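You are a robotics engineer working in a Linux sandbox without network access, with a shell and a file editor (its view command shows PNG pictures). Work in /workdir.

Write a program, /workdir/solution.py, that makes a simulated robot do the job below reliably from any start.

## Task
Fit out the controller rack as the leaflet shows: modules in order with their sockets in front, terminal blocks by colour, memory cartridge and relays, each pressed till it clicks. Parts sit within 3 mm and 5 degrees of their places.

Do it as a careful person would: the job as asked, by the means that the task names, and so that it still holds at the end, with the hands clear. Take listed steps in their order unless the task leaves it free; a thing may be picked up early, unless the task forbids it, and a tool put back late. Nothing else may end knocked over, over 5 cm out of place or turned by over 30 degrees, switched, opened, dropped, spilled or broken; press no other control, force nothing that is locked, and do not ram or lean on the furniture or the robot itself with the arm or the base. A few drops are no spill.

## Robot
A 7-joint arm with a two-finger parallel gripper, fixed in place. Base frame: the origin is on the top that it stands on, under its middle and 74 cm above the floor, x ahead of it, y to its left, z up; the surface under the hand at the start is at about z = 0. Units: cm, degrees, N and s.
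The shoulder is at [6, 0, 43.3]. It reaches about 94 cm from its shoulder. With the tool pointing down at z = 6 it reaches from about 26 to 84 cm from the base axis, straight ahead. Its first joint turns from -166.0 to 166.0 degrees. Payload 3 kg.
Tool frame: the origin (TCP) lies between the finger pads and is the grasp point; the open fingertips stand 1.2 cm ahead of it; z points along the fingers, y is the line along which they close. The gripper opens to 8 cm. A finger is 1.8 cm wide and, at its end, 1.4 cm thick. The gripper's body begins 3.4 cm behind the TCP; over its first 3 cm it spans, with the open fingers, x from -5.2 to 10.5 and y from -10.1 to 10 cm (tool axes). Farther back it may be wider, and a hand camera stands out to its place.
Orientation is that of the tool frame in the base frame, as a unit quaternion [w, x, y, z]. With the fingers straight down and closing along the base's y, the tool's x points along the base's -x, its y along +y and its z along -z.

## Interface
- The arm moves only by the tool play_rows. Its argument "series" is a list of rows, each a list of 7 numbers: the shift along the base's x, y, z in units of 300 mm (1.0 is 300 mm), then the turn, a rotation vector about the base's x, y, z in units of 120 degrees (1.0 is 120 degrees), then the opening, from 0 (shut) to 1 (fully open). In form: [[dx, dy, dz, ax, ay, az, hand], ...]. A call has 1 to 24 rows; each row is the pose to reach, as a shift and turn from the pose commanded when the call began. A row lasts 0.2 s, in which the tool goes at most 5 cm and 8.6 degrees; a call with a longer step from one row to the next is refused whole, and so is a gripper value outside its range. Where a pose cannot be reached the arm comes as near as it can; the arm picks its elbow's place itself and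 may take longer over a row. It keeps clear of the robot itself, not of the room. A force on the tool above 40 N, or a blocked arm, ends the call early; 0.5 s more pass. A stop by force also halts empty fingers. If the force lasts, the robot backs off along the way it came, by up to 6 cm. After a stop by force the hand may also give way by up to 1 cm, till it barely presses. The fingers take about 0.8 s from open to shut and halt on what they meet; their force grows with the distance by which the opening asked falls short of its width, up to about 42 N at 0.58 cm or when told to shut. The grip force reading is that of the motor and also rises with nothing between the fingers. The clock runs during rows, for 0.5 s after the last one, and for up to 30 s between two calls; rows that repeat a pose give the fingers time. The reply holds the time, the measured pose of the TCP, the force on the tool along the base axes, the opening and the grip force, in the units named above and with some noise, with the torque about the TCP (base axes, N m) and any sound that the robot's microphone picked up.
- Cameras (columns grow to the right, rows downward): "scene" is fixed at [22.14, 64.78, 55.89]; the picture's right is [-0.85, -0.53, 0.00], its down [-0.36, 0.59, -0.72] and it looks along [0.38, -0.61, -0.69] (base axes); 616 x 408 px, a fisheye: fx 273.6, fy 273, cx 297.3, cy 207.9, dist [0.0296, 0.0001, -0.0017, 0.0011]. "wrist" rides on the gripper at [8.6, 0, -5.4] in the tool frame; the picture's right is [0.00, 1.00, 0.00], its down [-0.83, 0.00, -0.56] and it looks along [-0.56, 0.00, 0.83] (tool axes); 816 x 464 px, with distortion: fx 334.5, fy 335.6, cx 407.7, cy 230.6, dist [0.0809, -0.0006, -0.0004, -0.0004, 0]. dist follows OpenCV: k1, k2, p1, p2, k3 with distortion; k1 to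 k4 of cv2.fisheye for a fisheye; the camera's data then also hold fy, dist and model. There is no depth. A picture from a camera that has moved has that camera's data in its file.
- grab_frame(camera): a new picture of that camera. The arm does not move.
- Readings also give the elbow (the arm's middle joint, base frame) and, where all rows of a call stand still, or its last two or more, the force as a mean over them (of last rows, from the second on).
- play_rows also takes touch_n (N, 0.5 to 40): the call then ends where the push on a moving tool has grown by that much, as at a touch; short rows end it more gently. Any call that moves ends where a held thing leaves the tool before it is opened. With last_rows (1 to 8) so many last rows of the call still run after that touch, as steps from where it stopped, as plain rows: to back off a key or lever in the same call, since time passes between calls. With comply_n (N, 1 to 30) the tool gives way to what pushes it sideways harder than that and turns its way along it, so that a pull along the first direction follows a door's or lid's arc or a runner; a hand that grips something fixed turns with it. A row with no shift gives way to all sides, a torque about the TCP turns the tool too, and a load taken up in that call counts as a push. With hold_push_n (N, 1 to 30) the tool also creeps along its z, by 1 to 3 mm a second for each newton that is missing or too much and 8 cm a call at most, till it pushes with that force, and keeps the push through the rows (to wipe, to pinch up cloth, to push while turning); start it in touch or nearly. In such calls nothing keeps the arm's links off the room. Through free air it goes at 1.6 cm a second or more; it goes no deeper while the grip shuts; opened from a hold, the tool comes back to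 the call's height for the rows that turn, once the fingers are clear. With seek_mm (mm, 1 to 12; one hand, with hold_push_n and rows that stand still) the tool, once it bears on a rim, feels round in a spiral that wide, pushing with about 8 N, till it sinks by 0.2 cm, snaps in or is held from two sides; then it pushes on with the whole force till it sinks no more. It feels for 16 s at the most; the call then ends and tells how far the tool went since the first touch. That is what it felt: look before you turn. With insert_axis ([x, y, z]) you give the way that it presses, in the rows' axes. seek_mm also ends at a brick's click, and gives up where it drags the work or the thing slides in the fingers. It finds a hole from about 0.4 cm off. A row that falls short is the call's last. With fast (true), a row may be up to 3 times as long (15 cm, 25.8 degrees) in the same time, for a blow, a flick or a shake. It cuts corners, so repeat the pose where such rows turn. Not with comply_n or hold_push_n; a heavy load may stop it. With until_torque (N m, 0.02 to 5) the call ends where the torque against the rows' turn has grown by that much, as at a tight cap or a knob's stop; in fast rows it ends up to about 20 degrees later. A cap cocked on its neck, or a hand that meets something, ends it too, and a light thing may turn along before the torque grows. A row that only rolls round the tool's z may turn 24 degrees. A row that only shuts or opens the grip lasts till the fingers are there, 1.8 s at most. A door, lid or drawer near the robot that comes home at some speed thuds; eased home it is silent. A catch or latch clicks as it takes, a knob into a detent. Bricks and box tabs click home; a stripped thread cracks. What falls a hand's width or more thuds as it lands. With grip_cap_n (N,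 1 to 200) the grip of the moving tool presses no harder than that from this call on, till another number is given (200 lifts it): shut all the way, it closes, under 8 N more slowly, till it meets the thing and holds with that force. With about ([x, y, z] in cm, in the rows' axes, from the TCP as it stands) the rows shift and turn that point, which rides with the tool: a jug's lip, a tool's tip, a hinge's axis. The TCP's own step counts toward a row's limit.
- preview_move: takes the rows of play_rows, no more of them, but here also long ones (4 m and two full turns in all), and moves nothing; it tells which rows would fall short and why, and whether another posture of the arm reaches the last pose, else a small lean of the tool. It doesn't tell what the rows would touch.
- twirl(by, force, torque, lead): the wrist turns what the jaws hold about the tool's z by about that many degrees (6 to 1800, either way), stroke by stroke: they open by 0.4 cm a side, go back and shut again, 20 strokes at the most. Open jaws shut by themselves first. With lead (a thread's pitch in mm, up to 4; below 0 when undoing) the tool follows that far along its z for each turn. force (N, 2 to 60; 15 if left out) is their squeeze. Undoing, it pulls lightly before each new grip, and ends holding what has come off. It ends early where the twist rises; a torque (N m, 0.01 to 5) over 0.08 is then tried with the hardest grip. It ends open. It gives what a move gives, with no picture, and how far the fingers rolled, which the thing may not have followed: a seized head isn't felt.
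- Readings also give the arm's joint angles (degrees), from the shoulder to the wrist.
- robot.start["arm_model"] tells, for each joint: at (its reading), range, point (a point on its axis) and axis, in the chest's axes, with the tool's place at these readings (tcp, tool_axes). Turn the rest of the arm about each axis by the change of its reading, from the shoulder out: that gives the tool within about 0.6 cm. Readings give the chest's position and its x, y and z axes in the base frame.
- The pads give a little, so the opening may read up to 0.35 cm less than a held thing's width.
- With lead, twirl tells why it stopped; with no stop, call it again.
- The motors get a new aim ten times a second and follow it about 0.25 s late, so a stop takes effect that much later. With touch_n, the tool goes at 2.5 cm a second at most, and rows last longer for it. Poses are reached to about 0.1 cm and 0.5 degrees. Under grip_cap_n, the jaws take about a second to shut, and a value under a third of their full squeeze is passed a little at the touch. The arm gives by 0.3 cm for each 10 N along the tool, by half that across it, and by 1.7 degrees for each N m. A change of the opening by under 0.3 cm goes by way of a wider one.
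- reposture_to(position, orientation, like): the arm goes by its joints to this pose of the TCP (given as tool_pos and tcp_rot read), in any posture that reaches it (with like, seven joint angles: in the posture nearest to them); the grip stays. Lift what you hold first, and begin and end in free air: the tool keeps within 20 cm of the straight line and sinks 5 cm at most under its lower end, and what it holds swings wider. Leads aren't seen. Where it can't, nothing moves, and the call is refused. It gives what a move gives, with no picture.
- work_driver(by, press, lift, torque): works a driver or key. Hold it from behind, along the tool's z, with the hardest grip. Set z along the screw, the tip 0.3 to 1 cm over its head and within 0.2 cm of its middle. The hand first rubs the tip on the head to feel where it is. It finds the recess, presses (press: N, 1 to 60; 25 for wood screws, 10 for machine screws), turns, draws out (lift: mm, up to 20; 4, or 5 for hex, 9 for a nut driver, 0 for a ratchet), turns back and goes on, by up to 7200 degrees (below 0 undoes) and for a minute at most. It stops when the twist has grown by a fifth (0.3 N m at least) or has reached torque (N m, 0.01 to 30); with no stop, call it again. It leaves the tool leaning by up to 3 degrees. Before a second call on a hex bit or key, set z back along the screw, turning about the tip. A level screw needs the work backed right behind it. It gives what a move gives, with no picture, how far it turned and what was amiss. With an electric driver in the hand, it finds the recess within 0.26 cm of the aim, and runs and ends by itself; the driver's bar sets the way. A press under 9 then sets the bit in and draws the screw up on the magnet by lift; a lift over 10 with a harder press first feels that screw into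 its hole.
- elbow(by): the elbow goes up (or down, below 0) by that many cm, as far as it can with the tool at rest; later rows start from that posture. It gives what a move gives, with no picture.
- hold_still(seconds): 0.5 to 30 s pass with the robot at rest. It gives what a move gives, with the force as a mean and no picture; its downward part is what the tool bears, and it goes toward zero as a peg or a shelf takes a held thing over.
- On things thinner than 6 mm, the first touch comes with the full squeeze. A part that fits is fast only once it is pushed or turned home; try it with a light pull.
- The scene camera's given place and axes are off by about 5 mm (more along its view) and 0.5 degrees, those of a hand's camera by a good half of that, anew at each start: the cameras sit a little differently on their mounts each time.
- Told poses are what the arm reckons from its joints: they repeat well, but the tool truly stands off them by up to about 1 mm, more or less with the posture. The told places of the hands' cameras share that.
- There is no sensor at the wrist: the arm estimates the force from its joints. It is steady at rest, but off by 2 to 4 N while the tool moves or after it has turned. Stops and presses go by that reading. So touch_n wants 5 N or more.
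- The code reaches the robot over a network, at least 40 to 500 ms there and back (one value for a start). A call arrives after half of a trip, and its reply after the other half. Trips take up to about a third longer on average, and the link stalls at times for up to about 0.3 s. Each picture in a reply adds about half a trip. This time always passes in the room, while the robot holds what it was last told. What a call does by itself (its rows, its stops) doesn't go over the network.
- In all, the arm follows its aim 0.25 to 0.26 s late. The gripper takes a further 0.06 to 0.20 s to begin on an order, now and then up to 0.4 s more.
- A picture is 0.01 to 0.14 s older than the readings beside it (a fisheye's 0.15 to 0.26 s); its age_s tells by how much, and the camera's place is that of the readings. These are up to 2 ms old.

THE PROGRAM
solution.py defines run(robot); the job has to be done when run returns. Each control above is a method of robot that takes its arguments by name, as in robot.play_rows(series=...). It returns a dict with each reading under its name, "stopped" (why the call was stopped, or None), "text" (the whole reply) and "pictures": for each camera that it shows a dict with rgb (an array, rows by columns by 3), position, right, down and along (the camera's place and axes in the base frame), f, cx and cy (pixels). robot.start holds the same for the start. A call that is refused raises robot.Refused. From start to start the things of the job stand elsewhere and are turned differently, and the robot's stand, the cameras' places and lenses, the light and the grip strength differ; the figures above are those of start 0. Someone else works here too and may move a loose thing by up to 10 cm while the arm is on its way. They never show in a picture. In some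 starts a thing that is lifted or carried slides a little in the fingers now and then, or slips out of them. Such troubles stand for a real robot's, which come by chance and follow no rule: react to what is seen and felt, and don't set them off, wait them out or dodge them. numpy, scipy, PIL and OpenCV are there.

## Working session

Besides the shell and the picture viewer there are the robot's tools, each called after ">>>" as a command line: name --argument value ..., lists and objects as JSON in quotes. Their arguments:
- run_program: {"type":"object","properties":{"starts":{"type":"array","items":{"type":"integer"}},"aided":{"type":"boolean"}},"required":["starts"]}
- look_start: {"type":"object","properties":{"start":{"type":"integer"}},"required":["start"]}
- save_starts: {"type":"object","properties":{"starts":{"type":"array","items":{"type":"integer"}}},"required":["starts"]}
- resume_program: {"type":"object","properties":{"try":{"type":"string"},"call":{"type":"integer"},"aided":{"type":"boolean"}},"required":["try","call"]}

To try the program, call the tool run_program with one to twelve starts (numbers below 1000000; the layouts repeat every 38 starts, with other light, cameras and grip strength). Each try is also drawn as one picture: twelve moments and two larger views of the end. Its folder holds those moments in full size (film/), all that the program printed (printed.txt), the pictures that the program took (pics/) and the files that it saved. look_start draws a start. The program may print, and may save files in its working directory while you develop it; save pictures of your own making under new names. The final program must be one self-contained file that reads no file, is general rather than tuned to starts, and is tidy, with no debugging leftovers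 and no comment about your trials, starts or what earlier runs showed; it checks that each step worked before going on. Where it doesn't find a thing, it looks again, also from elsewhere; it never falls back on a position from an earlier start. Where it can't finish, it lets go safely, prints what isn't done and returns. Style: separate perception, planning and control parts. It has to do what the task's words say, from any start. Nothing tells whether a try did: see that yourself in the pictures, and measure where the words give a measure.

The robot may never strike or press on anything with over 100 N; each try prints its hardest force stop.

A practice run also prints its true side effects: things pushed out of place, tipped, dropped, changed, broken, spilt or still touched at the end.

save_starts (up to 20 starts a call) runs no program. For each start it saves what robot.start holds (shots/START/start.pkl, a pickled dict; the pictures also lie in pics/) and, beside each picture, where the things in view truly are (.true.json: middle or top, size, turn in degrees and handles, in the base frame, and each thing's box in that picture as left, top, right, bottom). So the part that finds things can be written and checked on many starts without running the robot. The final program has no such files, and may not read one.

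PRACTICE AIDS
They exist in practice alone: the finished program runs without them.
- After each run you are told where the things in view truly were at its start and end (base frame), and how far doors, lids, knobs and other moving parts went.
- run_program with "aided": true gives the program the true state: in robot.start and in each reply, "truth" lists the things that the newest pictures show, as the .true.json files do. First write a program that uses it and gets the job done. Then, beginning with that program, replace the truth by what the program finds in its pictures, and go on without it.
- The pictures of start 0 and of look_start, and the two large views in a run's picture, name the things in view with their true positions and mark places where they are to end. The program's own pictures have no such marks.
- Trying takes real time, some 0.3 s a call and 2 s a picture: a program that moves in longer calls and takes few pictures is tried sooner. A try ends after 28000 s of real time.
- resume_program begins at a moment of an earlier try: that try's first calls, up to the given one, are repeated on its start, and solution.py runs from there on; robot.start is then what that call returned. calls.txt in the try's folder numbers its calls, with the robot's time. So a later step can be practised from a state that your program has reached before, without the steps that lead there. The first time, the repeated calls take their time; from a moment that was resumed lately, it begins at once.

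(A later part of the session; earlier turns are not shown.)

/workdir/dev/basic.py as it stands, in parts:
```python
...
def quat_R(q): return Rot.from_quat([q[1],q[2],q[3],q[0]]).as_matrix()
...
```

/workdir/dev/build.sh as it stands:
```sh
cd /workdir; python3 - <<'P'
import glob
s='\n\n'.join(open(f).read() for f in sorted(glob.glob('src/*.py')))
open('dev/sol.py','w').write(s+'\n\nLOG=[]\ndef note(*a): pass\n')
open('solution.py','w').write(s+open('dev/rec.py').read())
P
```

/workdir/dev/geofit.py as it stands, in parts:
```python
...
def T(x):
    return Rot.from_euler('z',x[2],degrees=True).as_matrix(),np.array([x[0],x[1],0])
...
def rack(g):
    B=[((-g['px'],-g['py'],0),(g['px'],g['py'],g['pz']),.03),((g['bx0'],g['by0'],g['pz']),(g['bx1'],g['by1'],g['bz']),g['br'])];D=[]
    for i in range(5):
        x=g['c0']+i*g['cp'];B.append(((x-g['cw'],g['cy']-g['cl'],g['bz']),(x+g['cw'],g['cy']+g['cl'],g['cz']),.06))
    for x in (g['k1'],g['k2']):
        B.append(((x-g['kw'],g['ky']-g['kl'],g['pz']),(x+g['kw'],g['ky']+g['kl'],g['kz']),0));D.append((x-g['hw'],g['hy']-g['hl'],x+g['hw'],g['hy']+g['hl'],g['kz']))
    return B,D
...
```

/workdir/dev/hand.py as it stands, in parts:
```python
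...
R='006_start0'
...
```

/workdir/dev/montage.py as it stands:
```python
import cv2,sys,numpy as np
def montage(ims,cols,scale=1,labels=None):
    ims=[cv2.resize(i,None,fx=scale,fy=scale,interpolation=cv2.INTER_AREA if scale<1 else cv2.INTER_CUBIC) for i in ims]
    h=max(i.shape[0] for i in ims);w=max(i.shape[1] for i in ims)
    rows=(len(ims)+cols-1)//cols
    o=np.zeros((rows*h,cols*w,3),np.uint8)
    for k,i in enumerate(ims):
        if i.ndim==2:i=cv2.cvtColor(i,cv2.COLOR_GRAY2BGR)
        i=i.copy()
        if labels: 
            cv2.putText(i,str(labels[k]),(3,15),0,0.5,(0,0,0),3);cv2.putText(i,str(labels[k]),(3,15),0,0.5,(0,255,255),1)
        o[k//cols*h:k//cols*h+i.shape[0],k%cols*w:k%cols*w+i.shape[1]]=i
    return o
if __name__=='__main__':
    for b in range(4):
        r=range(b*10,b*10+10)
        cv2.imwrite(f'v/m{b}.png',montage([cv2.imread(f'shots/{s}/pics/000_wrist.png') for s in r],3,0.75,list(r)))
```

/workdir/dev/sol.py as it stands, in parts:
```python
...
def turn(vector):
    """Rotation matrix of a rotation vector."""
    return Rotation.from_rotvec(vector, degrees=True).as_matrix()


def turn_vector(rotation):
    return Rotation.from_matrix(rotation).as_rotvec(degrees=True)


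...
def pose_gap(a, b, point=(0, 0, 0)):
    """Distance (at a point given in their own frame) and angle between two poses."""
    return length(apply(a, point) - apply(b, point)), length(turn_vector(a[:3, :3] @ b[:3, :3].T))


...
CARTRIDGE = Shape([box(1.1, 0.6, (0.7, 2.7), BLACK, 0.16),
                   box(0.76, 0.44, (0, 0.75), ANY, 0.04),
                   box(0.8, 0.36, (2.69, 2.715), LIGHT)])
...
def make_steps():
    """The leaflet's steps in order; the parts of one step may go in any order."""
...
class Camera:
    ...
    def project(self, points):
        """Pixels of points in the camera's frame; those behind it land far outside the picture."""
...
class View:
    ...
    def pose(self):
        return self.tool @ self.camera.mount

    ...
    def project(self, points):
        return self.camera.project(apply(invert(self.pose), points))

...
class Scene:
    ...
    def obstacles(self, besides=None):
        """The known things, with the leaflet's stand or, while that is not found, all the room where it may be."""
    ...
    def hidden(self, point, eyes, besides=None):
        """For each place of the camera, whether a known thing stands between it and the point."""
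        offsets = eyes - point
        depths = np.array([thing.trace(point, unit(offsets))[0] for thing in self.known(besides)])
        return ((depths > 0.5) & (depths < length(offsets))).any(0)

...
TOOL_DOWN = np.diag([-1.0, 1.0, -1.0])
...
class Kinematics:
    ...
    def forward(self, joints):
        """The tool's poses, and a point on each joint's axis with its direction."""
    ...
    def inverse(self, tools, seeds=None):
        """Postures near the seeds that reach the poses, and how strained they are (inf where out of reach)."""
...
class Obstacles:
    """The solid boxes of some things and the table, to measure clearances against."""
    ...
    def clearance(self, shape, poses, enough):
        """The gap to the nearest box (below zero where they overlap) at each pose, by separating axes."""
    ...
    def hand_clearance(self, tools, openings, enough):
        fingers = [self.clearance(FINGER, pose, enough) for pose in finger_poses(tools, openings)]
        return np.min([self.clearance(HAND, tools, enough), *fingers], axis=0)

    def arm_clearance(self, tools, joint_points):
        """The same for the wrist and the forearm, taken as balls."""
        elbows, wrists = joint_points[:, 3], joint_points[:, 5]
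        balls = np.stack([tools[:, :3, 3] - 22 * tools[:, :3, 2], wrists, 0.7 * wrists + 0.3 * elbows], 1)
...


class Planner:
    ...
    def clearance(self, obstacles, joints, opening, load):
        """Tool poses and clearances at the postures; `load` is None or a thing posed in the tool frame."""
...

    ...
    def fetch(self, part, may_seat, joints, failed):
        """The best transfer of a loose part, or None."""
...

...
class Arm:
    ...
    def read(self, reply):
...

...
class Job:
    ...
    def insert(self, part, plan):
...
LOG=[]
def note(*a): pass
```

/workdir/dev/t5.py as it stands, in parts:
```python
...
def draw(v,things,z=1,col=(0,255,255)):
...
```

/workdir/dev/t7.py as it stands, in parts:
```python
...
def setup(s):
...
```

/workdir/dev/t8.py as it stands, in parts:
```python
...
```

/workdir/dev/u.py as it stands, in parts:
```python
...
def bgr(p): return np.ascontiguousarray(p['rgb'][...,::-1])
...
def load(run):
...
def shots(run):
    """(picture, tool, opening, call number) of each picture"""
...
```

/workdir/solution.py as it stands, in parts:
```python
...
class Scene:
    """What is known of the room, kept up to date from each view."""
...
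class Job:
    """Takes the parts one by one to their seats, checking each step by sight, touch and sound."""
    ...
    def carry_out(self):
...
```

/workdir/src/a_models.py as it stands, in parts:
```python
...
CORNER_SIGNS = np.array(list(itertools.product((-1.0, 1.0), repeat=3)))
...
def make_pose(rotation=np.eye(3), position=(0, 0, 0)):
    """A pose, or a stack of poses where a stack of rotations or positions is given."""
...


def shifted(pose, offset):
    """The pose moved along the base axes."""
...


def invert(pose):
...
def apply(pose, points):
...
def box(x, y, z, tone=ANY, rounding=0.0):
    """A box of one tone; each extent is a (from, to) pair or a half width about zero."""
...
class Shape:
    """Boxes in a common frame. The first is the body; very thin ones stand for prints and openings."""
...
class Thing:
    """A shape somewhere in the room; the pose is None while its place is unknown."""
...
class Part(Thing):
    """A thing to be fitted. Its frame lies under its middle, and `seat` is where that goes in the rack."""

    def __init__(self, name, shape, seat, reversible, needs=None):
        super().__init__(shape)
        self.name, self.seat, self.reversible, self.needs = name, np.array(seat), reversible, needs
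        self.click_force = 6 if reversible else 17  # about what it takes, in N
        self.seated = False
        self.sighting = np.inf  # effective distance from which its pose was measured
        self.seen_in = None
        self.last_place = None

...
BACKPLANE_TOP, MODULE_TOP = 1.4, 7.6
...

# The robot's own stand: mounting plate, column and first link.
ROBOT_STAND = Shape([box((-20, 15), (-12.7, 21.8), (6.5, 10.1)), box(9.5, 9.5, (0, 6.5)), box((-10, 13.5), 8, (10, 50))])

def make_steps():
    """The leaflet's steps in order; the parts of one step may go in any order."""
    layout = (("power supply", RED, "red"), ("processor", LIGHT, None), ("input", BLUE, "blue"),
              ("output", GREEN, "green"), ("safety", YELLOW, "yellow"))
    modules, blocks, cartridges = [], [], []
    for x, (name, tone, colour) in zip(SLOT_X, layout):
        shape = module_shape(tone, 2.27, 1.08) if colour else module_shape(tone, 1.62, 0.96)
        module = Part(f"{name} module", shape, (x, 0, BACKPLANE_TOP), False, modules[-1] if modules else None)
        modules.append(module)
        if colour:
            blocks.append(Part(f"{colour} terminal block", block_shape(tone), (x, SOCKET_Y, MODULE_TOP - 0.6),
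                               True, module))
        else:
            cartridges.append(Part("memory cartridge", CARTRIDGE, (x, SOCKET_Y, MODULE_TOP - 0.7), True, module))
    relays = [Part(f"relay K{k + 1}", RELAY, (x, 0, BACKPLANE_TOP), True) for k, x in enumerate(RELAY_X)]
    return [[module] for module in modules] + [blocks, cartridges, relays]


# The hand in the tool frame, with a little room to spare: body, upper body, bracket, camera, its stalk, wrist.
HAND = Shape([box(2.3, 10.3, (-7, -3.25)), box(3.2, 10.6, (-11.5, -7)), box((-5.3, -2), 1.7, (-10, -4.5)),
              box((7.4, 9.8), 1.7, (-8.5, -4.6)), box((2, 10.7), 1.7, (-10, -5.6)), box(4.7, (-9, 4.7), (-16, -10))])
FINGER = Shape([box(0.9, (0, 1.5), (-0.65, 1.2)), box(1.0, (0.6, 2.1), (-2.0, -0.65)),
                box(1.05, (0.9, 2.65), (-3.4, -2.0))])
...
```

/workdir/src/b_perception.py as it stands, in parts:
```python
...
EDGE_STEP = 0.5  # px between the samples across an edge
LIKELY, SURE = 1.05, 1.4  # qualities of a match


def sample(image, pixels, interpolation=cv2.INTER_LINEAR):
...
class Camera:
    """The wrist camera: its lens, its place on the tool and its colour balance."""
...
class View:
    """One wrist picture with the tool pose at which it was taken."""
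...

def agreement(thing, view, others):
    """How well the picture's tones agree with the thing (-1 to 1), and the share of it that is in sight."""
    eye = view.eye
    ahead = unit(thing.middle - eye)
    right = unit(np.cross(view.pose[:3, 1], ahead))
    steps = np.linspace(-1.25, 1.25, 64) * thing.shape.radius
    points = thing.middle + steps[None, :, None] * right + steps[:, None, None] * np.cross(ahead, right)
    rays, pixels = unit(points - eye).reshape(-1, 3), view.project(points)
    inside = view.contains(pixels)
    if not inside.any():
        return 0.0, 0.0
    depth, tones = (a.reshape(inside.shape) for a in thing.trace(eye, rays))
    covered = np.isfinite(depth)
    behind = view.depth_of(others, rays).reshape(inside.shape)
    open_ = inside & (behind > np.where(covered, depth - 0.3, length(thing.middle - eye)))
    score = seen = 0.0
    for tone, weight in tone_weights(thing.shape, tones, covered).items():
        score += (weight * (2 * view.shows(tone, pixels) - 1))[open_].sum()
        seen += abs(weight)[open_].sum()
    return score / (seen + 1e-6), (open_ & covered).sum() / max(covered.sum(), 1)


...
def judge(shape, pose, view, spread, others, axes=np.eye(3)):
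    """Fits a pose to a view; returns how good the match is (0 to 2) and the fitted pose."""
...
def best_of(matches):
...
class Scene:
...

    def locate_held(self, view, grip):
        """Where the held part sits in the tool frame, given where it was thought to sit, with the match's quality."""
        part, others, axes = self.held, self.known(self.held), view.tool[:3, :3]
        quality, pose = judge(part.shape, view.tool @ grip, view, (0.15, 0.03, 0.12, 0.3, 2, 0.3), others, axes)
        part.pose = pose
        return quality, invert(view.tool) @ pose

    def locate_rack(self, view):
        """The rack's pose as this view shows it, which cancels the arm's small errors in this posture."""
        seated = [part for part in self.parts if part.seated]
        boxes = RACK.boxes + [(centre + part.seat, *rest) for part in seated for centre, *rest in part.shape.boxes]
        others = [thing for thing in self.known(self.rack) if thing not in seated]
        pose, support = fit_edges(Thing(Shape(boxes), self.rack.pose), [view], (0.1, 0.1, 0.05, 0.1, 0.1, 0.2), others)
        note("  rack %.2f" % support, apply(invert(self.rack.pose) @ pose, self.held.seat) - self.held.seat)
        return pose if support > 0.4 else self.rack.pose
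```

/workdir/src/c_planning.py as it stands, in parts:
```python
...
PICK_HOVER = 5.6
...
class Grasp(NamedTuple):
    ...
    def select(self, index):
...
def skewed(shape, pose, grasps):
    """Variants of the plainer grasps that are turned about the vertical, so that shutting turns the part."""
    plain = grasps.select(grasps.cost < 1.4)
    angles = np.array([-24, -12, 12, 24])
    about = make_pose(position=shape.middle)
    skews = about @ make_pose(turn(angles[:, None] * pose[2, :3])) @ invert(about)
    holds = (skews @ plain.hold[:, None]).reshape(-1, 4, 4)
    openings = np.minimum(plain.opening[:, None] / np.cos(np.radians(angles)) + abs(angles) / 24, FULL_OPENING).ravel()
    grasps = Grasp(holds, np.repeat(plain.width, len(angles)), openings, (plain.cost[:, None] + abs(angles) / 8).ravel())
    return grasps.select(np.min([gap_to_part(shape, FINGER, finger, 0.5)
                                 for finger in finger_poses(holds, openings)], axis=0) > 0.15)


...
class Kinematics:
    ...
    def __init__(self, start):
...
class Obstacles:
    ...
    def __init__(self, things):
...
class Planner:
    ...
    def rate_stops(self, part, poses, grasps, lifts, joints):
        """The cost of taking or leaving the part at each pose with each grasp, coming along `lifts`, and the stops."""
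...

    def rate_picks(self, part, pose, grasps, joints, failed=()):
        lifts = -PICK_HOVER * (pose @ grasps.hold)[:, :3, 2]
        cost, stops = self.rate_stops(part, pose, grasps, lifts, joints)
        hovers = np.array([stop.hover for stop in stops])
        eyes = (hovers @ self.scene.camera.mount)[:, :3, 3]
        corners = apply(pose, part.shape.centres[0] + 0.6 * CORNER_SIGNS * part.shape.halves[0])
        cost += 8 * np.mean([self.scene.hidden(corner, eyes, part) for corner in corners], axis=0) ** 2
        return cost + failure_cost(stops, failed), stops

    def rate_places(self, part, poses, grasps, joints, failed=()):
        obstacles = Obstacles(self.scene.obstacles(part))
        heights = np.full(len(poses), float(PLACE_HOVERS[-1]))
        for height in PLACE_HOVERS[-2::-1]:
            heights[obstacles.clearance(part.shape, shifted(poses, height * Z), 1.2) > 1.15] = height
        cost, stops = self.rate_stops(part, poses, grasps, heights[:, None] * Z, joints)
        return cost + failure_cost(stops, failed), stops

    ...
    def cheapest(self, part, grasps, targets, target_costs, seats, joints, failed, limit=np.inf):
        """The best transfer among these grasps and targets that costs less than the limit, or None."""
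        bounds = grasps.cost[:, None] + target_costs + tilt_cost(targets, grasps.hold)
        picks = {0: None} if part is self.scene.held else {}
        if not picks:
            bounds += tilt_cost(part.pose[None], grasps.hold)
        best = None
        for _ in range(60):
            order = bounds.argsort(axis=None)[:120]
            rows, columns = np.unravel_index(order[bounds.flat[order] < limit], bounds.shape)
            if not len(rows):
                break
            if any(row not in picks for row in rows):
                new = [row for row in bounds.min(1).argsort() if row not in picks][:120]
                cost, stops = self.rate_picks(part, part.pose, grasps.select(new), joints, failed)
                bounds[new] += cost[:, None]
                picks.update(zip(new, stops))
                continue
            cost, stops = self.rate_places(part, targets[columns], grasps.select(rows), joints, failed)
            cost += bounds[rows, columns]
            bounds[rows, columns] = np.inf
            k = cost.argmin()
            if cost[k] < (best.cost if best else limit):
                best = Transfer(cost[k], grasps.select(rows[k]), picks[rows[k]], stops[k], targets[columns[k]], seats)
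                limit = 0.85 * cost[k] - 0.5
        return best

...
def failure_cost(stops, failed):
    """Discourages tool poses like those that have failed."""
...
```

```bash
cd /workdir && cat dev/hand.py; ls v | tr '\n' ' '; python3 - <<'P'
import pickle,numpy as np,sys
sys.path.insert(0,'dev')
from basic import quat_R
np.set_printoptions(precision=1,suppress=True)
for s in range(0,40,3):
    d=pickle.load(open(f'shots/{s}/start.pkl','rb'));R=quat_R(d['tcp_rot'])
    print(s,R.T@(np.array(d['pictures']['scene']['position'])-d['tool_pos']),R.T@d['pictures']['scene']['along'])
P
```

```text
from u import *
from basic import *
from geofit import cam
import itertools
R='006_start0'
def fish(p,X):
    d=X-p['position'];z=d@p['along'];x=d@p['right'];y=d@p['down'];r=np.hypot(x,y);t=np.arctan2(r,z);k=p['dist']
    t=t*(1+k[0]*t**2+k[1]*t**4+k[2]*t**6+k[3]*t**8);return np.stack([p['cx']+p['f']*t*x/r,p['cy']+p['fy']*t*y/r],-1)
def hand(w):
    B=[((-2.1,-10.2,-6.5),(2.1,10.2,-3.4)),((-3.2,-10.4,-11),(3.2,10.4,-6.5)),((-5.2,-1.5,-9),(-2,1.5,-5.6)),((7.2,-1.4,-8.5),(10.6,1.4,-4.5)),((-4.6,-4.6,-20.7),(4.6,4.6,-10))]
    for s in (-1,1):
        for z0,z1,a,b,x in ((-.65,1.2,0,1.5,.9),(-2,-.65,.6,2.1,1.0),(-3.4,-2,.9,2.65,1.05)):
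            y=sorted([s*(w/2+a),s*(w/2+b)]);B.append(((-x,y[0],z0),(x,y[1],z1)))
    return B
I=[]
for n,c,w in (('h32','scene',8),('h122','scene',8),('f2','wrist',2),('f6','wrist',6)):
    d=pickle.load(open(f'runs/{R}/{n}.pkl','rb'));p=d['pictures'][c];st=d['state'];Rt=quat_R(st['tcp_rot']);k=3 if c=='scene' else 2
    if c=='wrist': p['position']=p['position']+[.12,-.03,0];p=cam(p,np.array([0.131,0.275,-0.159,-0.175,0.202,-0.09]))
    im=cv2.resize(bgr(p),None,fx=k,fy=k,interpolation=cv2.INTER_CUBIC)
    for lo,hi in hand(w)[(5 if c=='wrist' else 0):]:
        C=np.array(list(itertools.product(*zip(lo,hi))));u=(fish if c=='scene' else proj)(p,C@Rt.T+st['tool_pos'])*k
        for i in range(8):
            for b in (1,2,4):
                if not i&b: cv2.line(im,tuple(u[i].astype(int)),tuple(u[i|b].astype(int)),(255,0,255),1)
    I.append(im[150:850,550:1350] if c=='scene' else im[560:,700:1500])
cv2.imwrite('v/a.png',np.vstack([np.hstack(I[:2]),np.hstack(I[2:])]))
a.png b.png l0.png l1.png m0.png m1.png m2.png m3.png p0.txt p1.txt 0 [-11.   19.8 -24.3] [-0.4 -0.6  0.7]
3 [ -5.8   9.  -22.7] [-0.7 -0.5  0.5]
6 [ 10.6  66.2 -42.3] [-0.2 -0.   1. ]
9 [  25.1 -104.   -40.5] [-0.7  0.1  0.7]
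12 [  7.4  34.8 -27.9] [ 0.7 -0.2  0.7]
15 [ 26.1  69.6 -41.1] [-0.2 -0.6  0.7]
18 [-21.6   4.8 -31.1] [ 0.3 -0.6  0.7]
21 [-21.7 -87.9 -29.6] [0.5 0.5 0.8]
24 [ 27.1  31.4 -24.3] [-0.6 -0.1  0.8]
27 [-30.6  32.8 -25.8] [0.2 0.1 1. ]
30 [ 11.7  34.5 -44.4] [ 0.2 -0.4  0.9]
33 [-42.7 -90.2 -43.9] [0.6 0.2 0.7]
36 [  4.8  31.  -23.5] [ 0.2 -0.5  0.9]
39 [-14.   32.6 -20.9] [-0.6 -0.1  0.8]
```

```bash
cd /workdir && cat > dev/hand2.py <<'E'
from u import *
from basic import *
import itertools
R='006_start0'
def fish(p,X):
    d=X-p['position'];z=d@p['along'];x=d@p['right'];y=d@p['down'];r=np.hypot(x,y);t=np.arctan2(r,z);k=p['dist']
    t=t*(1+k[0]*t**2+k[1]*t**4+k[2]*t**6+k[3]*t**8);return np.stack([p['cx']+p['f']*t*x/r,p['cy']+p['fy']*t*y/r],-1)
B=[((-2.2,-10.3,-10),(2.2,10.3,-3.3)),((-3.2,-6,-11),(3.2,6,-6.5))]
I=[];J=[]
for n in ('h32','h122'):
    d=pickle.load(open(f'runs/{R}/{n}.pkl','rb'));p=d['pictures']['scene'];st=d['state'];Rt=quat_R(st['tcp_rot']);k=3
    print(Rt.T@(np.array(p['position'])-st['tool_pos']))
    im=cv2.resize(bgr(p),None,fx=k,fy=k,interpolation=cv2.INTER_CUBIC);J.append(im[200:800,550:1350].copy())
    for lo,hi in B:
        C=np.array(list(itertools.product(*zip(lo,hi))));u=fish(p,C@Rt.T+st['tool_pos'])*k
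        for i in range(8):
            for b in (1,2,4):
                if not i&b: cv2.line(im,tuple(u[i].astype(int)),tuple(u[i|b].astype(int)),(255,0,255),1)
    I.append(im[200:800,550:1350])
cv2.imwrite('v/a.png',np.hstack(I))
E
python3 dev/hand2.py
```

```text
[ -0.301  20.799 -21.963]
[-20.968  -0.366 -21.765]
```

View /workdir/v/a.png

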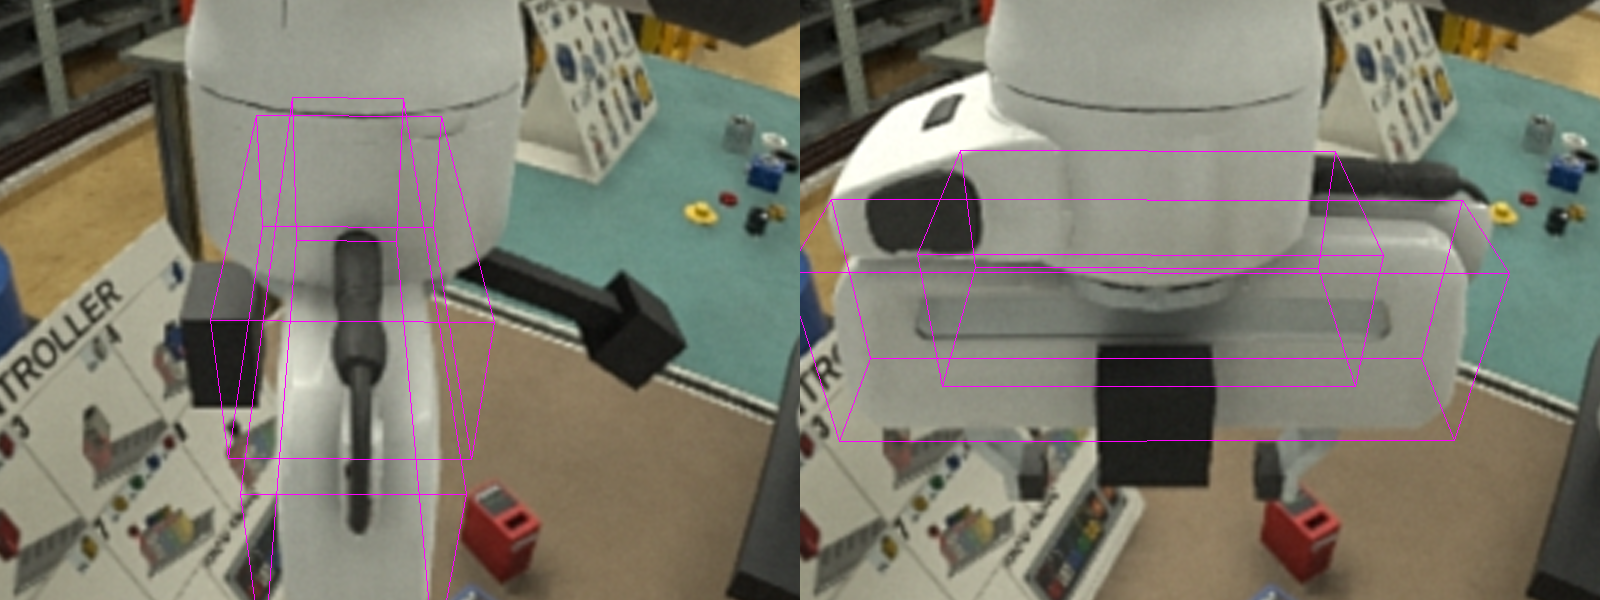

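```bash
cd /workdir && python3 - <<'P'
p='src/a_models.py'; s=open(p).read()
a=s.index('# The hand in the tool frame'); b=s.index('FINGER = Shape')
s=s[:a]+'''# The hand in the tool frame, with a little room to spare: its body, its cable, a bracket, the camera and the wrist.
HAND = Shape([box(1.9, 10.3, (-10.2, -3.3)), box(2.3, 7.5, (-10.2, -3.25)), box(3.2, 4.5, (-11, -7)),
              box(0.7, (4, 10.6), (-12, -7)), box((-5.3, -2), 1.7, (-10, -4.5)),
              box((7.4, 9.8), 1.7, (-8.5, -4.6)), box((2, 10.7), 1.7, (-10, -5.6)), box(4.7, (-9, 4.7), (-16, -10))])
'''+s[b:]
open(p,'w').write(s)
P
sh dev/build.sh; python3 dev/t8.py
cat > dev/t9.py <<'E'
from t7 import *
j=setup(5);sc=j.scene;p=sc.parts[0]
q=j.kinematics.inverse(make_pose(TOOL_DOWN,sc.rack.pose[:3,3]+20*Z)[None])[0][0]
t=j.planner.fetch(p,True,q,[])
p.pose=None;load=Thing(p.shape,invert(t.grasp.hold))
ob=Obstacles(sc.obstacles())
print(t.pick.hover[:3,3],t.pick.posture)
for h in (4,8,13):
  for o in (0,5):
    a,sa=j.kinematics.inverse(shifted(t.pick.hover,h*Z+o*np.array([.78,.62,0]))[None],t.pick.posture)
    print(h,o,sa,a.round(),j.planner.clearance(ob,np.linspace(t.pick.posture,a[0],8),5.8,load)[1])
    T,P,_=j.kinematics.forward(a); print('   ',ob.hand_clearance(T,5.8,2),ob.arm_clearance(T,P),P[0,5],P[0,3])
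E
python3 dev/t9.py
```

```text
-12 0 0 inf
  cl -0.5209953898613868 0.5 [ 0.119 -0.03   6.074] [0.208 0.978 0.   ] [-0.398  0.085 -0.914] [  66.   84.   -1.   42.  -16.   32. -144.]
-12 -0.5 0 inf
  cl -0.09307796322610429 0.3367487141929777 [ 0.119 -0.53   6.074] [0.208 0.978 0.   ] [-0.398  0.085 -0.914] [  67.   85.   -1.   41.  -16.   33. -144.]
12 0 0 inf
  cl -0.29711245041884027 0.5 [0.119 0.02  5.174] [ 0.208 -0.978 -0.   ] [-0.398 -0.085 -0.914] [65. 84.  0. 44.  1. 27. -2.]
12 -0.5 0 inf
  cl 0.05396407607873144 0.3367487141929777 [ 0.119 -0.48   5.174] [-0.208  0.978  0.   ] [-0.398 -0.085 -0.914] [  65.   85.    0.   43.    1.   28. -182.]
-18 0 0 inf
  cl -0.5912232175199357 0.5 [ 0.147 -0.053  6.057] [0.309 0.951 0.   ] [-0.49   0.159 -0.857] [  67.   82.   -3.   48.  -30.   26. -125.]
-18 -0.5 0 inf
  cl -0.16573480956697395 0.2672253710150865 [ 0.147 -0.553  6.057] [0.309 0.951 0.   ] [-0.49   0.159 -0.857] [  67.   83.   -3.   47.  -30.   27. -125.]
18 0 0 inf
  cl 0.5210218191283538 0.5 [0.116 0.033 5.174] [-0.309  0.951  0.   ] [-0.387 -0.126 -0.914] [  64.   85.    1.   44.    6.   28. -192.]
18 -0.5 0 inf
  cl 0.7776129906740898 0.2672253710150878 [ 0.116 -0.467  5.174] [-0.309  0.951  0.   ] [-0.387 -0.126 -0.914] [  65.   85.    1.   43.    5.   28. -192.]
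-24 0 0 inf
  cl -0.20558660926918293 0.5 [ 0.224 -0.105  5.972] [0.407 0.914 0.   ] [-0.748  0.333 -0.574] [ 69.  82.  -5.  49. -86.  27. -67.]
-24 -0.5 7 5.990731845008498
  cl 0.22703002336943712 0.2385990878056643 [ 0.141 -0.568  6.057] [0.407 0.914 0.   ] [-0.471  0.209 -0.857] [  68.   84.   -3.   43.  -32.   31. -118.]
24 0 0 inf
  cl 1.5654489016180548 0.5 [0.111 0.045 5.174] [-0.407  0.914  0.   ] [-0.372 -0.165 -0.914] [  62.   85.    5.   43.    4.   29. -200.]
24 -0.5 0 inf
  cl 1.765349590782474 0.23859908780566474 [ 0.111 -0.455  5.174] [-0.407  0.914  0.   ] [-0.372 -0.165 -0.914] [  63.   86.    4.   42.    5.   29. -200.]
-30 0 5 6.551173332461471
  cl 0.4756923577828447 0.5 [ 0.213 -0.128  5.972] [0.5   0.866 0.   ] [-0.709  0.41  -0.574] [ 70.  83.  -4.  47. -79.  33. -69.]
-30 -0.5 8 5.34492348291559
  cl 0.7430012227983305 0.25118350011398594 [ 0.193 -0.616  6.001] [0.5   0.866 0.   ] [-0.644  0.372 -0.669] [ 70.  83.  -4.  46. -66.  31. -81.]
30 0 0 inf
  cl 1.4816838985771703 0.5 [0.106 0.056 6.074] [-0.5    0.866  0.   ] [-0.352 -0.203 -0.914] [  56.   85.   17.   44.  -10.   31. -202.]
30 -0.5 0 inf
  cl 1.951347045283395 0.25118350011398727 [ 0.106 -0.444  6.074] [-0.5    0.866  0.   ] [-0.352 -0.203 -0.914] [  57.   85.   16.   43.   -9.   31. -202.]
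[25.582 15.692 11.49 ] [ 33.898  13.83    2.951 164.167  26.335  25.447   3.758]
4 0 [1.388] [[ 33.   4.   3. 167.  21.  33.   9.]] [2.    1.98  1.94  1.921 1.716 1.462 1.198 0.924]
    [2.] [0.924] [26.222 14.408 37.93 ] [14.32   5.844 74.366]
4 5 [0.101] [[ 33.   8.   3. 158.  18.  36.  11.]] [2.    1.546 1.091 0.678 1.076 1.67  2.    2.   ]
    [2.] [5.057] [30.221 17.155 37.905] [16.569  7.24  73.37 ]
8 0 [1.699] [[ 31.  -6.   3. 168.  17.  41.  12.]] [ 2.     1.799  1.64   1.433  0.95   0.432 -0.053 -0.481]
    [2.] [-0.481] [26.374 13.903 41.891] [ 9.682  2.795 75.662]
8 5 [0.155] [[ 32.   0.   3. 159.  16.  43.  14.]] [2.    1.385 1.022 2.    2.    2.    2.    2.   ]
    [2.] [3.822] [30.343 16.789 41.87 ] [12.847  4.751 74.908]
13 0 [1.639] [[ 30. -18.   3. 168.  14.  53.  15.]] [ 2.     1.471  1.653  0.998  0.387 -0.075 -0.37  -0.487]
    [2.] [-0.487] [26.514 13.508 46.851] [ 4.121 -0.459 75.937]
13 5 [0.136] [[ 31.  -9.   3. 159.  14.  53.  16.]] [2.    1.106 2.    2.    2.    2.    2.    2.   ]
    [2.] [3.418] [30.471 16.45  46.832] [ 8.346  1.925 75.851]
```

```bash
cd /workdir && python3 - <<'P'
p='src/a_models.py'; s=open(p).read()
a=s.index("# The robot's own stand"); b=s.index('def make_steps')
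s=s[:a]+'''# The robot's own stand: mounting plate, column, foot and first link.
ROBOT_STAND = Shape([box((-20, 15), (-12.7, 21.8), (6.5, 10.1)), box(9.5, 9.5, (0, 6.5)),
                     box((-10, 13.5), 8, (10, 25)), box((0.5, 11.5), 5.5, (25, 50))])


'''+s[b:]
s=s.replace('''    def __init__(self, name, shape, seat, reversible, needs=None):
        super().__init__(shape)
        self.name, self.seat, self.reversible, self.needs = name, np.array(seat), reversible, needs
        self.click_force = 6 if reversible else 17  # about what it takes, in N
''','''    def __init__(self, name, shape, seat, reversible, push):
        super().__init__(shape)
        self.name, self.seat, self.reversible = name, np.array(seat), reversible
        self.push = push  # N, enough to make it click
''')
s=s.replace('''        module = Part(f"{name} module", shape, (x, 0, BACKPLANE_TOP), False, modules[-1] if modules else None)
        modules.append(module)
''','''        modules.append(Part(f"{name} module", shape, (x, 0, BACKPLANE_TOP), False, 21))
''')
s=s.replace("True, module))","True, 12))").replace("(x, 0, BACKPLANE_TOP), True) for","(x, 0, BACKPLANE_TOP), True, 24) for")
open(p,'w').write(s)

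p='src/c_planning.py'; s=open(p).read()
s=s.replace("np.array([-24, -12, 12, 24])","np.array([-26, -18, -10, 10, 18, 26])")
a=s.index("    def rate_picks"); b=s.index('    def rate_places')
s=s[:a]+'''    def rate_picks(self, part, grasps, joints, failed):
        """The same for taking the part where it stands, coming along the fingers or else from straight above."""
        lifts = -PICK_HOVER * (part.pose @ grasps.hold)[:, :3, 2]
        cost, stops = self.rate_stops(part, part.pose, grasps, lifts, joints)
        barred = np.flatnonzero(np.isinf(cost))
        if len(barred):
            lifts = np.tile(PICK_HOVER * Z, (len(barred), 1))
            for k, extra, stop in zip(barred, *self.rate_stops(part, part.pose, grasps.select(barred), lifts, joints)):
                cost[k], stops[k] = extra + 1, stop
        eyes = (np.array([stop.hover for stop in stops]) @ self.scene.camera.mount)[:, :3, 3]
        corners = apply(part.pose, part.shape.centres[0] + 0.6 * CORNER_SIGNS * part.shape.halves[0])
        cost += 8 * np.mean([self.scene.hidden(corner, eyes, part) for corner in corners], axis=0) ** 2
        return cost + failure_cost(stops, failed), stops

'''+s[b:]
s=s.replace("self.rate_picks(part, part.pose, grasps.select(new), joints, failed)","self.rate_picks(part, grasps.select(new), joints, failed)")
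open(p,'w').write(s)
P
sh dev/build.sh; (python3 dev/t7.py $(seq 0 2 37) > v/p0.txt & python3 dev/t7.py $(seq 1 2 37) > v/p1.txt; wait); sort -n v/p0.txt v/p1.txt
```

```text
0 7s pro:S16y/t24 rel:S9x/t8 rel:6y/t0
1 6s out:5y/t8 gre:6y/t31 ? mem:S14x/t8 rel:S10x/t16
2 3s 
3 5s mem:S9x/t8 rel:S9x/t0
4 6s yel:5y/t31 mem:S13x/t8 rel:S9x/t0
5 6s pow:5x/t24 ? yel:S15x/t40 mem:S10x/t16 rel:S9x/t8
6 5s rel:7y/t8 rel:9x/t16
7 4s 
8 5s saf:S10x/t24 mem:S9x/t0 rel:8y/t8
9 5s mem:7y/t16 rel:S9x/t0 rel:9x/t16
10 5s gre:S9x/t8 rel:S9x/t0
11 5s mem:S10x/t16 rel:5y/t8 rel:7y/t0
12 3s yel:6y/t31 rel:9x/t16
13 5s pro:5y/t31 saf:S8x/t0 mem:S9x/t8
14 7s pro:S15x/t31 yel:S12x/t24 mem:S13x/t24 rel:S9x/t8
15 4s mem:S9x/t0 rel:8y/t40
16 6s pro:S9x/t0 saf:S9x/t8 gre:6y/t16 mem:S11x/t0 rel:S9x/t8
17 4s mem:S10x/t0
18 6s yel:S20y/t55 rel:S10x/t16 rel:7y/t0
19 5s inp:5y/t8 yel:S14y/t48 mem:S10x/t24
20 4s yel:6y/t31 mem:S9x/t0
21 4s mem:S9x/t0
22 4s 
23 4s yel:5y/t31
24 5s mem:S12x/t16
25 6s mem:S15x/t8 rel:S9x/t0 rel:9x/t16
26 5s pro:5y/t24 mem:S9x/t8 rel:5y/t16
27 5s mem:S11x/t16 rel:8y/t0 rel:8x/t16
28 5s saf:5y/t8 rel:9x/t16
29 5s rel:7y/t8
30 4s 
31 5s rel:S9x/t0 rel:9x/t16
32 5s pro:6y/t31 blu:5y/t24 rel:6y/t16
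33 4s 
34 4s rel:S9x/t8
35 5s gre:S10x/t16 rel:6y/t8 rel:9x/t16
36 6s pro:9y/t40 rel:7y/t40
37 4s 
```

```bash
cd /workdir && cat dev/t5.py | head -30; cat dev/t6.py | head -40
```

```text
from u import *
from sol import *
def draw(v,things,z=1,col=(0,255,255)):
    im=cv2.resize(np.clip(v.image[...,::-1],0,255).astype(np.uint8),None,fx=z,fy=z,interpolation=cv2.INTER_CUBIC)
    for t in things:
        e=visible_edges(t,v,[o for o in things if o is not t])
        if e is None: continue
        for p,a in zip(e[1],e[2]): cv2.line(im,tuple((((p-a*.6)+.5)*z*16-8).astype(int).tolist()),tuple((((p+a*.6)+.5)*z*16-8).astype(int).tolist()),col,1,cv2.LINE_AA,4)
    return im
if __name__=='__main__':
  for s in (15,30,34):
    S=shots(f'008_start{s}'); cam=Camera(*S[0][:3]); V=[View(cam,*x[:3]) for x in S]
    r=find_rack(V[-5]); others=[Thing(ROBOT_STAND,np.eye(4))]; print(s,r[:3,3])
    for view in V:
        pose, s0 = fit_edges(Thing(RACK, r), [view], (0.45, 0.45, 0.2, 0, 0, 0.5), others)
        pose, support = fit_edges(Thing(RACK, pose), [view], (0.15, 0.15, 0.3, 0.6, 0.6, 0.4), others)
        f=find_rack(view)
        print('  ',pose[:3,3],turn_vector(pose[:3,:3]@r[:3,:3].T),'%.2f %.2f'%(s0,support),np.array(agreement(Thing(RACK, pose), view, others)),None if f is None else f[:2,3])
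from u import *
import sol
from sol import *
from layouts import truth
import time
racks=pickle.load(open('dev/racks0.pkl','rb'));leaf={}
for s in (6,10,12,15,17,26,30,32,34,18,23):
    S=shots(f'008_start{s}'); cam=Camera(*S[0][:3]); V=[View(cam,*x[:3]) for x in S]; m0=cam.mount
    parts=[p for st in make_steps() for p in st]; sc=Scene(cam,parts)
    sg=[(v,find_rack(v,sc.known())) for v in V]; sg=[x for x in sg if x[1] is not None]
    r=sc.rack.pose=calibrate(cam,sg); m=invert(m0)@cam.mount
    sc.leaflet.pose=find_leaflet(V,sc.rack,sc.known()); racks[s]=r; leaf[s]=sc.leaflet.pose
    t0=time.time();cnt=[]
    for v in V: sc.observe(v); cnt.append(len(sc.missing()))
    t0=time.time()-t0
    res=[]
    for v in V[-5:]:
        f,sup=fit_edges(sc.rack,[v],(.1,.1,.1,0,0,.3),sc.known(sc.rack)); res.append((f[:3,3]-r[:3,3]))
    T=truth(s);err=[]
    for p in parts:
        if p.pose is None: continue
        e=min(((length(p.middle-t['centre']),min(pose_gap(p.pose@h,make_pose(turn(Z*t['yaw'])))[1] for h in ([np.eye(4),HALF_TURN] if p.reversible else [np.eye(4)]))) for t in T if p.name.startswith(t['name'])))
        err.append(e)
        if e[0]>.3 or e[1]>4: print('   BAD',p.name,e)
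    print(s,len(sg),'%.1fs'%t0,cnt,r[:3,3],'mount',m[:3,3],'res',np.abs(res).max(0),np.max(err,0),sc.bare.sum())
pickle.dump((racks,leaf),open('dev/fixed.pkl','wb'))
```

```bash
cd /workdir && cat > dev/replay.py <<'E'
from u import *
import importlib.util
class Halt(BaseException): pass
def module(run):
    spec=importlib.util.spec_from_file_location('old',f'/workdir/runs/{run}/solution.py');m=importlib.util.module_from_spec(spec);spec.loader.exec_module(m)
    m.note=lambda *a:None; m.LOG=[]; return m
def replay(run,upto,m=None,verbose=False):
    m=m or module(run); st,log=load(run)
    if verbose: m.note=print
    class R:
        start=st
        class Refused(Exception): pass
        def __getattr__(s,name):
            def call(**kw):
                i=len(m.LOG)
                if i>=min(upto,len(log)): raise Halt
                assert log[i][0]==name,(i,name,log[i][0]); m.LOG.append(0)
                if isinstance(log[i][2],str): raise R.Refused(log[i][2])
                return log[i][2]
            return call
    j=m.Job(R())
    try: j.carry_out()
    except Halt: pass
    return j,m
E
cat > dev/t9.py <<'E'
from replay import *
m=module('009_start7');D=[];f=m.Scene.locate_held
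def g(self,view,grip):
    q,gr=f(self,view,grip);D.append(('009_start7',len(m.LOG),self.held.name,gr,q,self.camera.mount,self.camera.table_chroma,self.camera.table_value));return q,gr
m.Scene.locate_held=g
replay('009_start7',420,m);pickle.dump(D,open('dev/inhand.pkl','wb'));print([(d[1],d[2][:3],round(d[4],2)) for d in D])
E
time python3 dev/t9.py
```

```text
[(29, 'pow', np.float64(1.73)), (55, 'pro', np.float64(1.81)), (61, 'pro', np.float64(1.72)), (84, 'inp', np.float64(1.81)), (90, 'inp', np.float64(1.81)), (116, 'out', np.float64(1.86)), (122, 'out', np.float64(1.8)), (148, 'saf', np.float64(1.84)), (154, 'saf', np.float64(1.82)), (182, 'red', np.float64(1.32)), (207, 'blu', np.float64(1.26)), (234, 'gre', np.float64(1.57)), (254, 'yel', np.float64(1.59)), (296, 'mem', np.float64(1.55)), (308, 'mem', np.float64(1.55)), (319, 'mem', np.float64(1.56)), (332, 'mem', np.float64(1.5)), (347, 'mem', np.float64(1.6)), (359, 'mem', np.float64(1.56)), (385, 'rel', np.float64(1.6)), (391, 'rel', np.float64(1.59)), (406, 'rel', np.float64(1.69)), (412, 'rel', np.float64(1.61))]
real	0m22.157s
user	0m32.841s
sys	0m0.407s
```

```bash
cd /workdir && python3 - <<'P'
p='src/b_perception.py'; s=open(p).read()
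a=s.index("    def locate_held"); b=s.index('    def locate_rack')
s=s[:a]+'''    def locate_held(self, view, grip):
        """Where the held part sits in the tool frame, given where it sat before it perhaps slid; None if it isn't seen."""
        shape, axes = self.held.shape, view.tool[:3, :3]

        def refined(pose, scale=1):
            return judge(shape, pose, view, (0.15 * scale, 0.03, 0.12 * scale, 0.3, 2 * scale, 0.3), [], axes)

        quality, pose = refined(view.tool @ grip)
        if quality < SURE + 0.25:
            x, z, angle = np.array(list(itertools.product(*SLIDES))).T[..., None]
            slid = view.tool @ make_pose(turn(angle * Y), x * X + z * Z) @ grip
            rough = sorted(slid, key=lambda pose: -agreement(Thing(shape, pose), view, [], 32)[0])[:8]
            better = best_of(refined(refined(guess, 2.5)[1]) for guess in [pose, *rough])
            quality, pose = best_of([(quality + 0.06, pose), better])
        note("  in hand %.2f" % quality, (invert(view.tool) @ pose @ invert(grip))[:3, 3], turn_vector((invert(view.tool) @ pose @ invert(grip))[:3, :3]))
        return invert(view.tool) @ pose if quality > LIKELY - 0.1 else None

'''+s[b:]
s=s.replace("def agreement(thing, view, others):","def agreement(thing, view, others, samples=64):").replace("np.linspace(-1.25, 1.25, 64)","np.linspace(-1.25, 1.25, samples)")
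s=s.replace('''LIKELY, SURE = 1.05, 1.4  # qualities of a match
''','''LIKELY, SURE = 1.05, 1.4  # qualities of a match
SLIDES = (-1, -0.5, 0, 0.5, 1), (-0.5, 0, 0.5, 1), (-36, -24, -12, 0, 12, 24, 36)  # along the tool's x and z, about its y
''')
open(p,'w').write(s)
P
sh dev/build.sh; cat > dev/t10.py <<'E'
from t5 import *
import time,sol
D=pickle.load(open('dev/inhand.pkl','rb'));parts={p.name:p for st in make_steps() for p in st}
rg=np.random.default_rng(0);SH={};ims=[]
for run,call,name,grip,q,mount,tc,tv in [D[i] for i in (0,1,5,9,10,11,12,13,16,19,20,21)]:
    if run not in SH: SH[run]=shots(run)
    S=SH[run];cam=Camera(*S[0][:3]);cam.mount,cam.table_chroma,cam.table_value=mount,tc,tv
    v=View(cam,*[x for x in S if x[3]==call][0][:3]);sc=Scene(cam,[]);p=sc.held=parts[name];o=[];t0=time.time()
    ims.append(draw(v,[Thing(p.shape,v.tool@grip)],3)[700:1392,920:1530])
    for k in range(6):
        sl=make_pose(turn(Y*rg.uniform(-25,25)*(k>0)),(k>0)*np.array([rg.uniform(-.8,.8),0,rg.uniform(-.3,1)]))
        g=sc.locate_held(v,invert(sl)@grip)
        o.append('None' if g is None else '%.2f/%.1f'%pose_gap(g,grip))
    print(name[:6],o,'%.1f'%((time.time()-t0)/6))
cv2.imwrite('v/a.png',montage(ims,6,0.5))
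E
python3 dev/t10.py
```

```text
power  ['0.00/0.0', '0.00/0.1', '0.00/0.0', '0.00/0.1', '0.00/0.0', '0.01/0.2'] 0.3
proces ['0.00/0.0', '0.00/0.0', '0.00/0.1', '0.00/0.0', '0.03/0.8', '0.00/0.0'] 0.2
output ['0.00/0.0', '0.04/1.6', '0.00/0.1', '0.00/0.1', '0.00/0.1', '0.00/0.1'] 0.2
red te ['0.01/0.3', '0.16/5.1', '0.36/6.1', '0.16/3.2', '0.08/2.0', '0.20/3.2'] 0.2
blue t ['0.03/1.6', '0.03/0.1', '0.01/0.1', '0.03/0.2', '0.02/0.1', '0.01/0.1'] 0.3
green  ['0.00/0.2', '0.01/0.3', '0.01/0.3', '0.02/0.2', '0.01/0.4', '0.03/0.6'] 0.3
yellow ['0.01/0.2', '0.00/0.1', '0.00/0.1', '0.01/0.1', '0.05/1.2', '0.03/0.3'] 0.3
memory ['0.01/0.1', '0.05/0.3', '0.15/2.8', '0.18/8.9', '0.04/0.4', '0.13/0.8'] 0.2
memory ['0.27/10.3', '0.28/10.3', '0.06/0.4', '0.28/10.3', '0.27/10.3', '0.27/10.3'] 0.2
relay  ['0.04/1.1', '0.04/1.0', '0.04/1.2', '0.05/0.6', '0.04/1.2', '0.04/1.2'] 0.3
relay  ['0.05/1.0', '0.02/0.1', '0.04/1.1', '0.04/1.0', '0.04/1.0', '0.04/1.0'] 0.3
relay  ['0.00/0.1', '0.00/0.1', '0.00/0.1', '0.00/0.1', '0.00/0.1', '0.00/0.1'] 0.2
```

View /workdir/v/a.png

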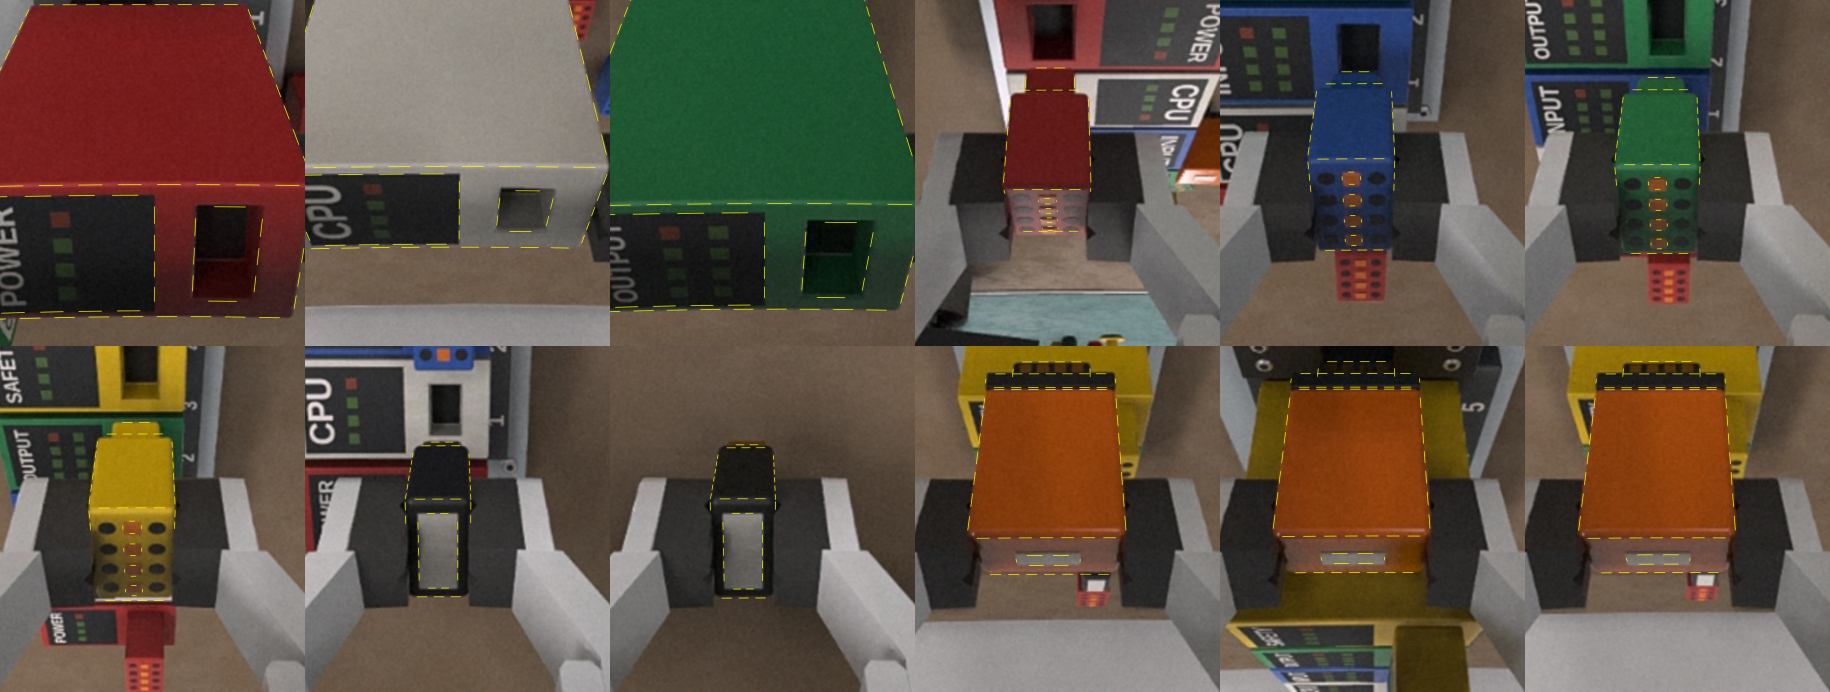

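```bash
cd /workdir && cat > dev/t9.py <<'E'
from replay import *
m=module('009_start7');D=[];f=m.Scene.observe
def g(self,view):
    f(self,view);p=self.parts[9]
    if len(m.LOG)>280: D.append((len(m.LOG),p.pose,self.camera.mount,self.camera.table_chroma,self.camera.table_value,self.rack.pose))
m.Scene.observe=g
f2=m.Scene.locate_held;G={}
def g2(self,view,grip):
    G[len(m.LOG)]=grip;return f2(self,view,grip)
m.Scene.locate_held=g2
replay('009_start7',420,m);pickle.dump((D,G),open('dev/cart.pkl','wb'))
E
python3 dev/t9.py; cat > dev/t11.py <<'E'
from t5 import *
D,G=pickle.load(open('dev/cart.pkl','rb'));S=[x for x in shots('009_start7') if x[3]<420];ims=[]
for call,pose,mount,tc,tv,rack in D:
    if call not in (286,296,339,347): continue
    cam=Camera(*S[0][:3]);cam.mount,cam.table_chroma,cam.table_value=mount,tc,tv
    v=View(cam,*[x for x in S if x[3]==call][0][:3]);v.image=255*(v.image/255)**.55
    if call in G: pose=v.tool@G[call]
    t=Thing(CARTRIDGE,pose);c=(v.project(t.middle)*7).astype(int)
    for th in ([],[t]): ims.append(draw(v,th,7)[c[1]-250:c[1]+250,c[0]-120:c[0]+120])
cv2.imwrite('v/a.png',np.hstack(ims))
E
python3 dev/t11.py
```

```text
(no output)
```

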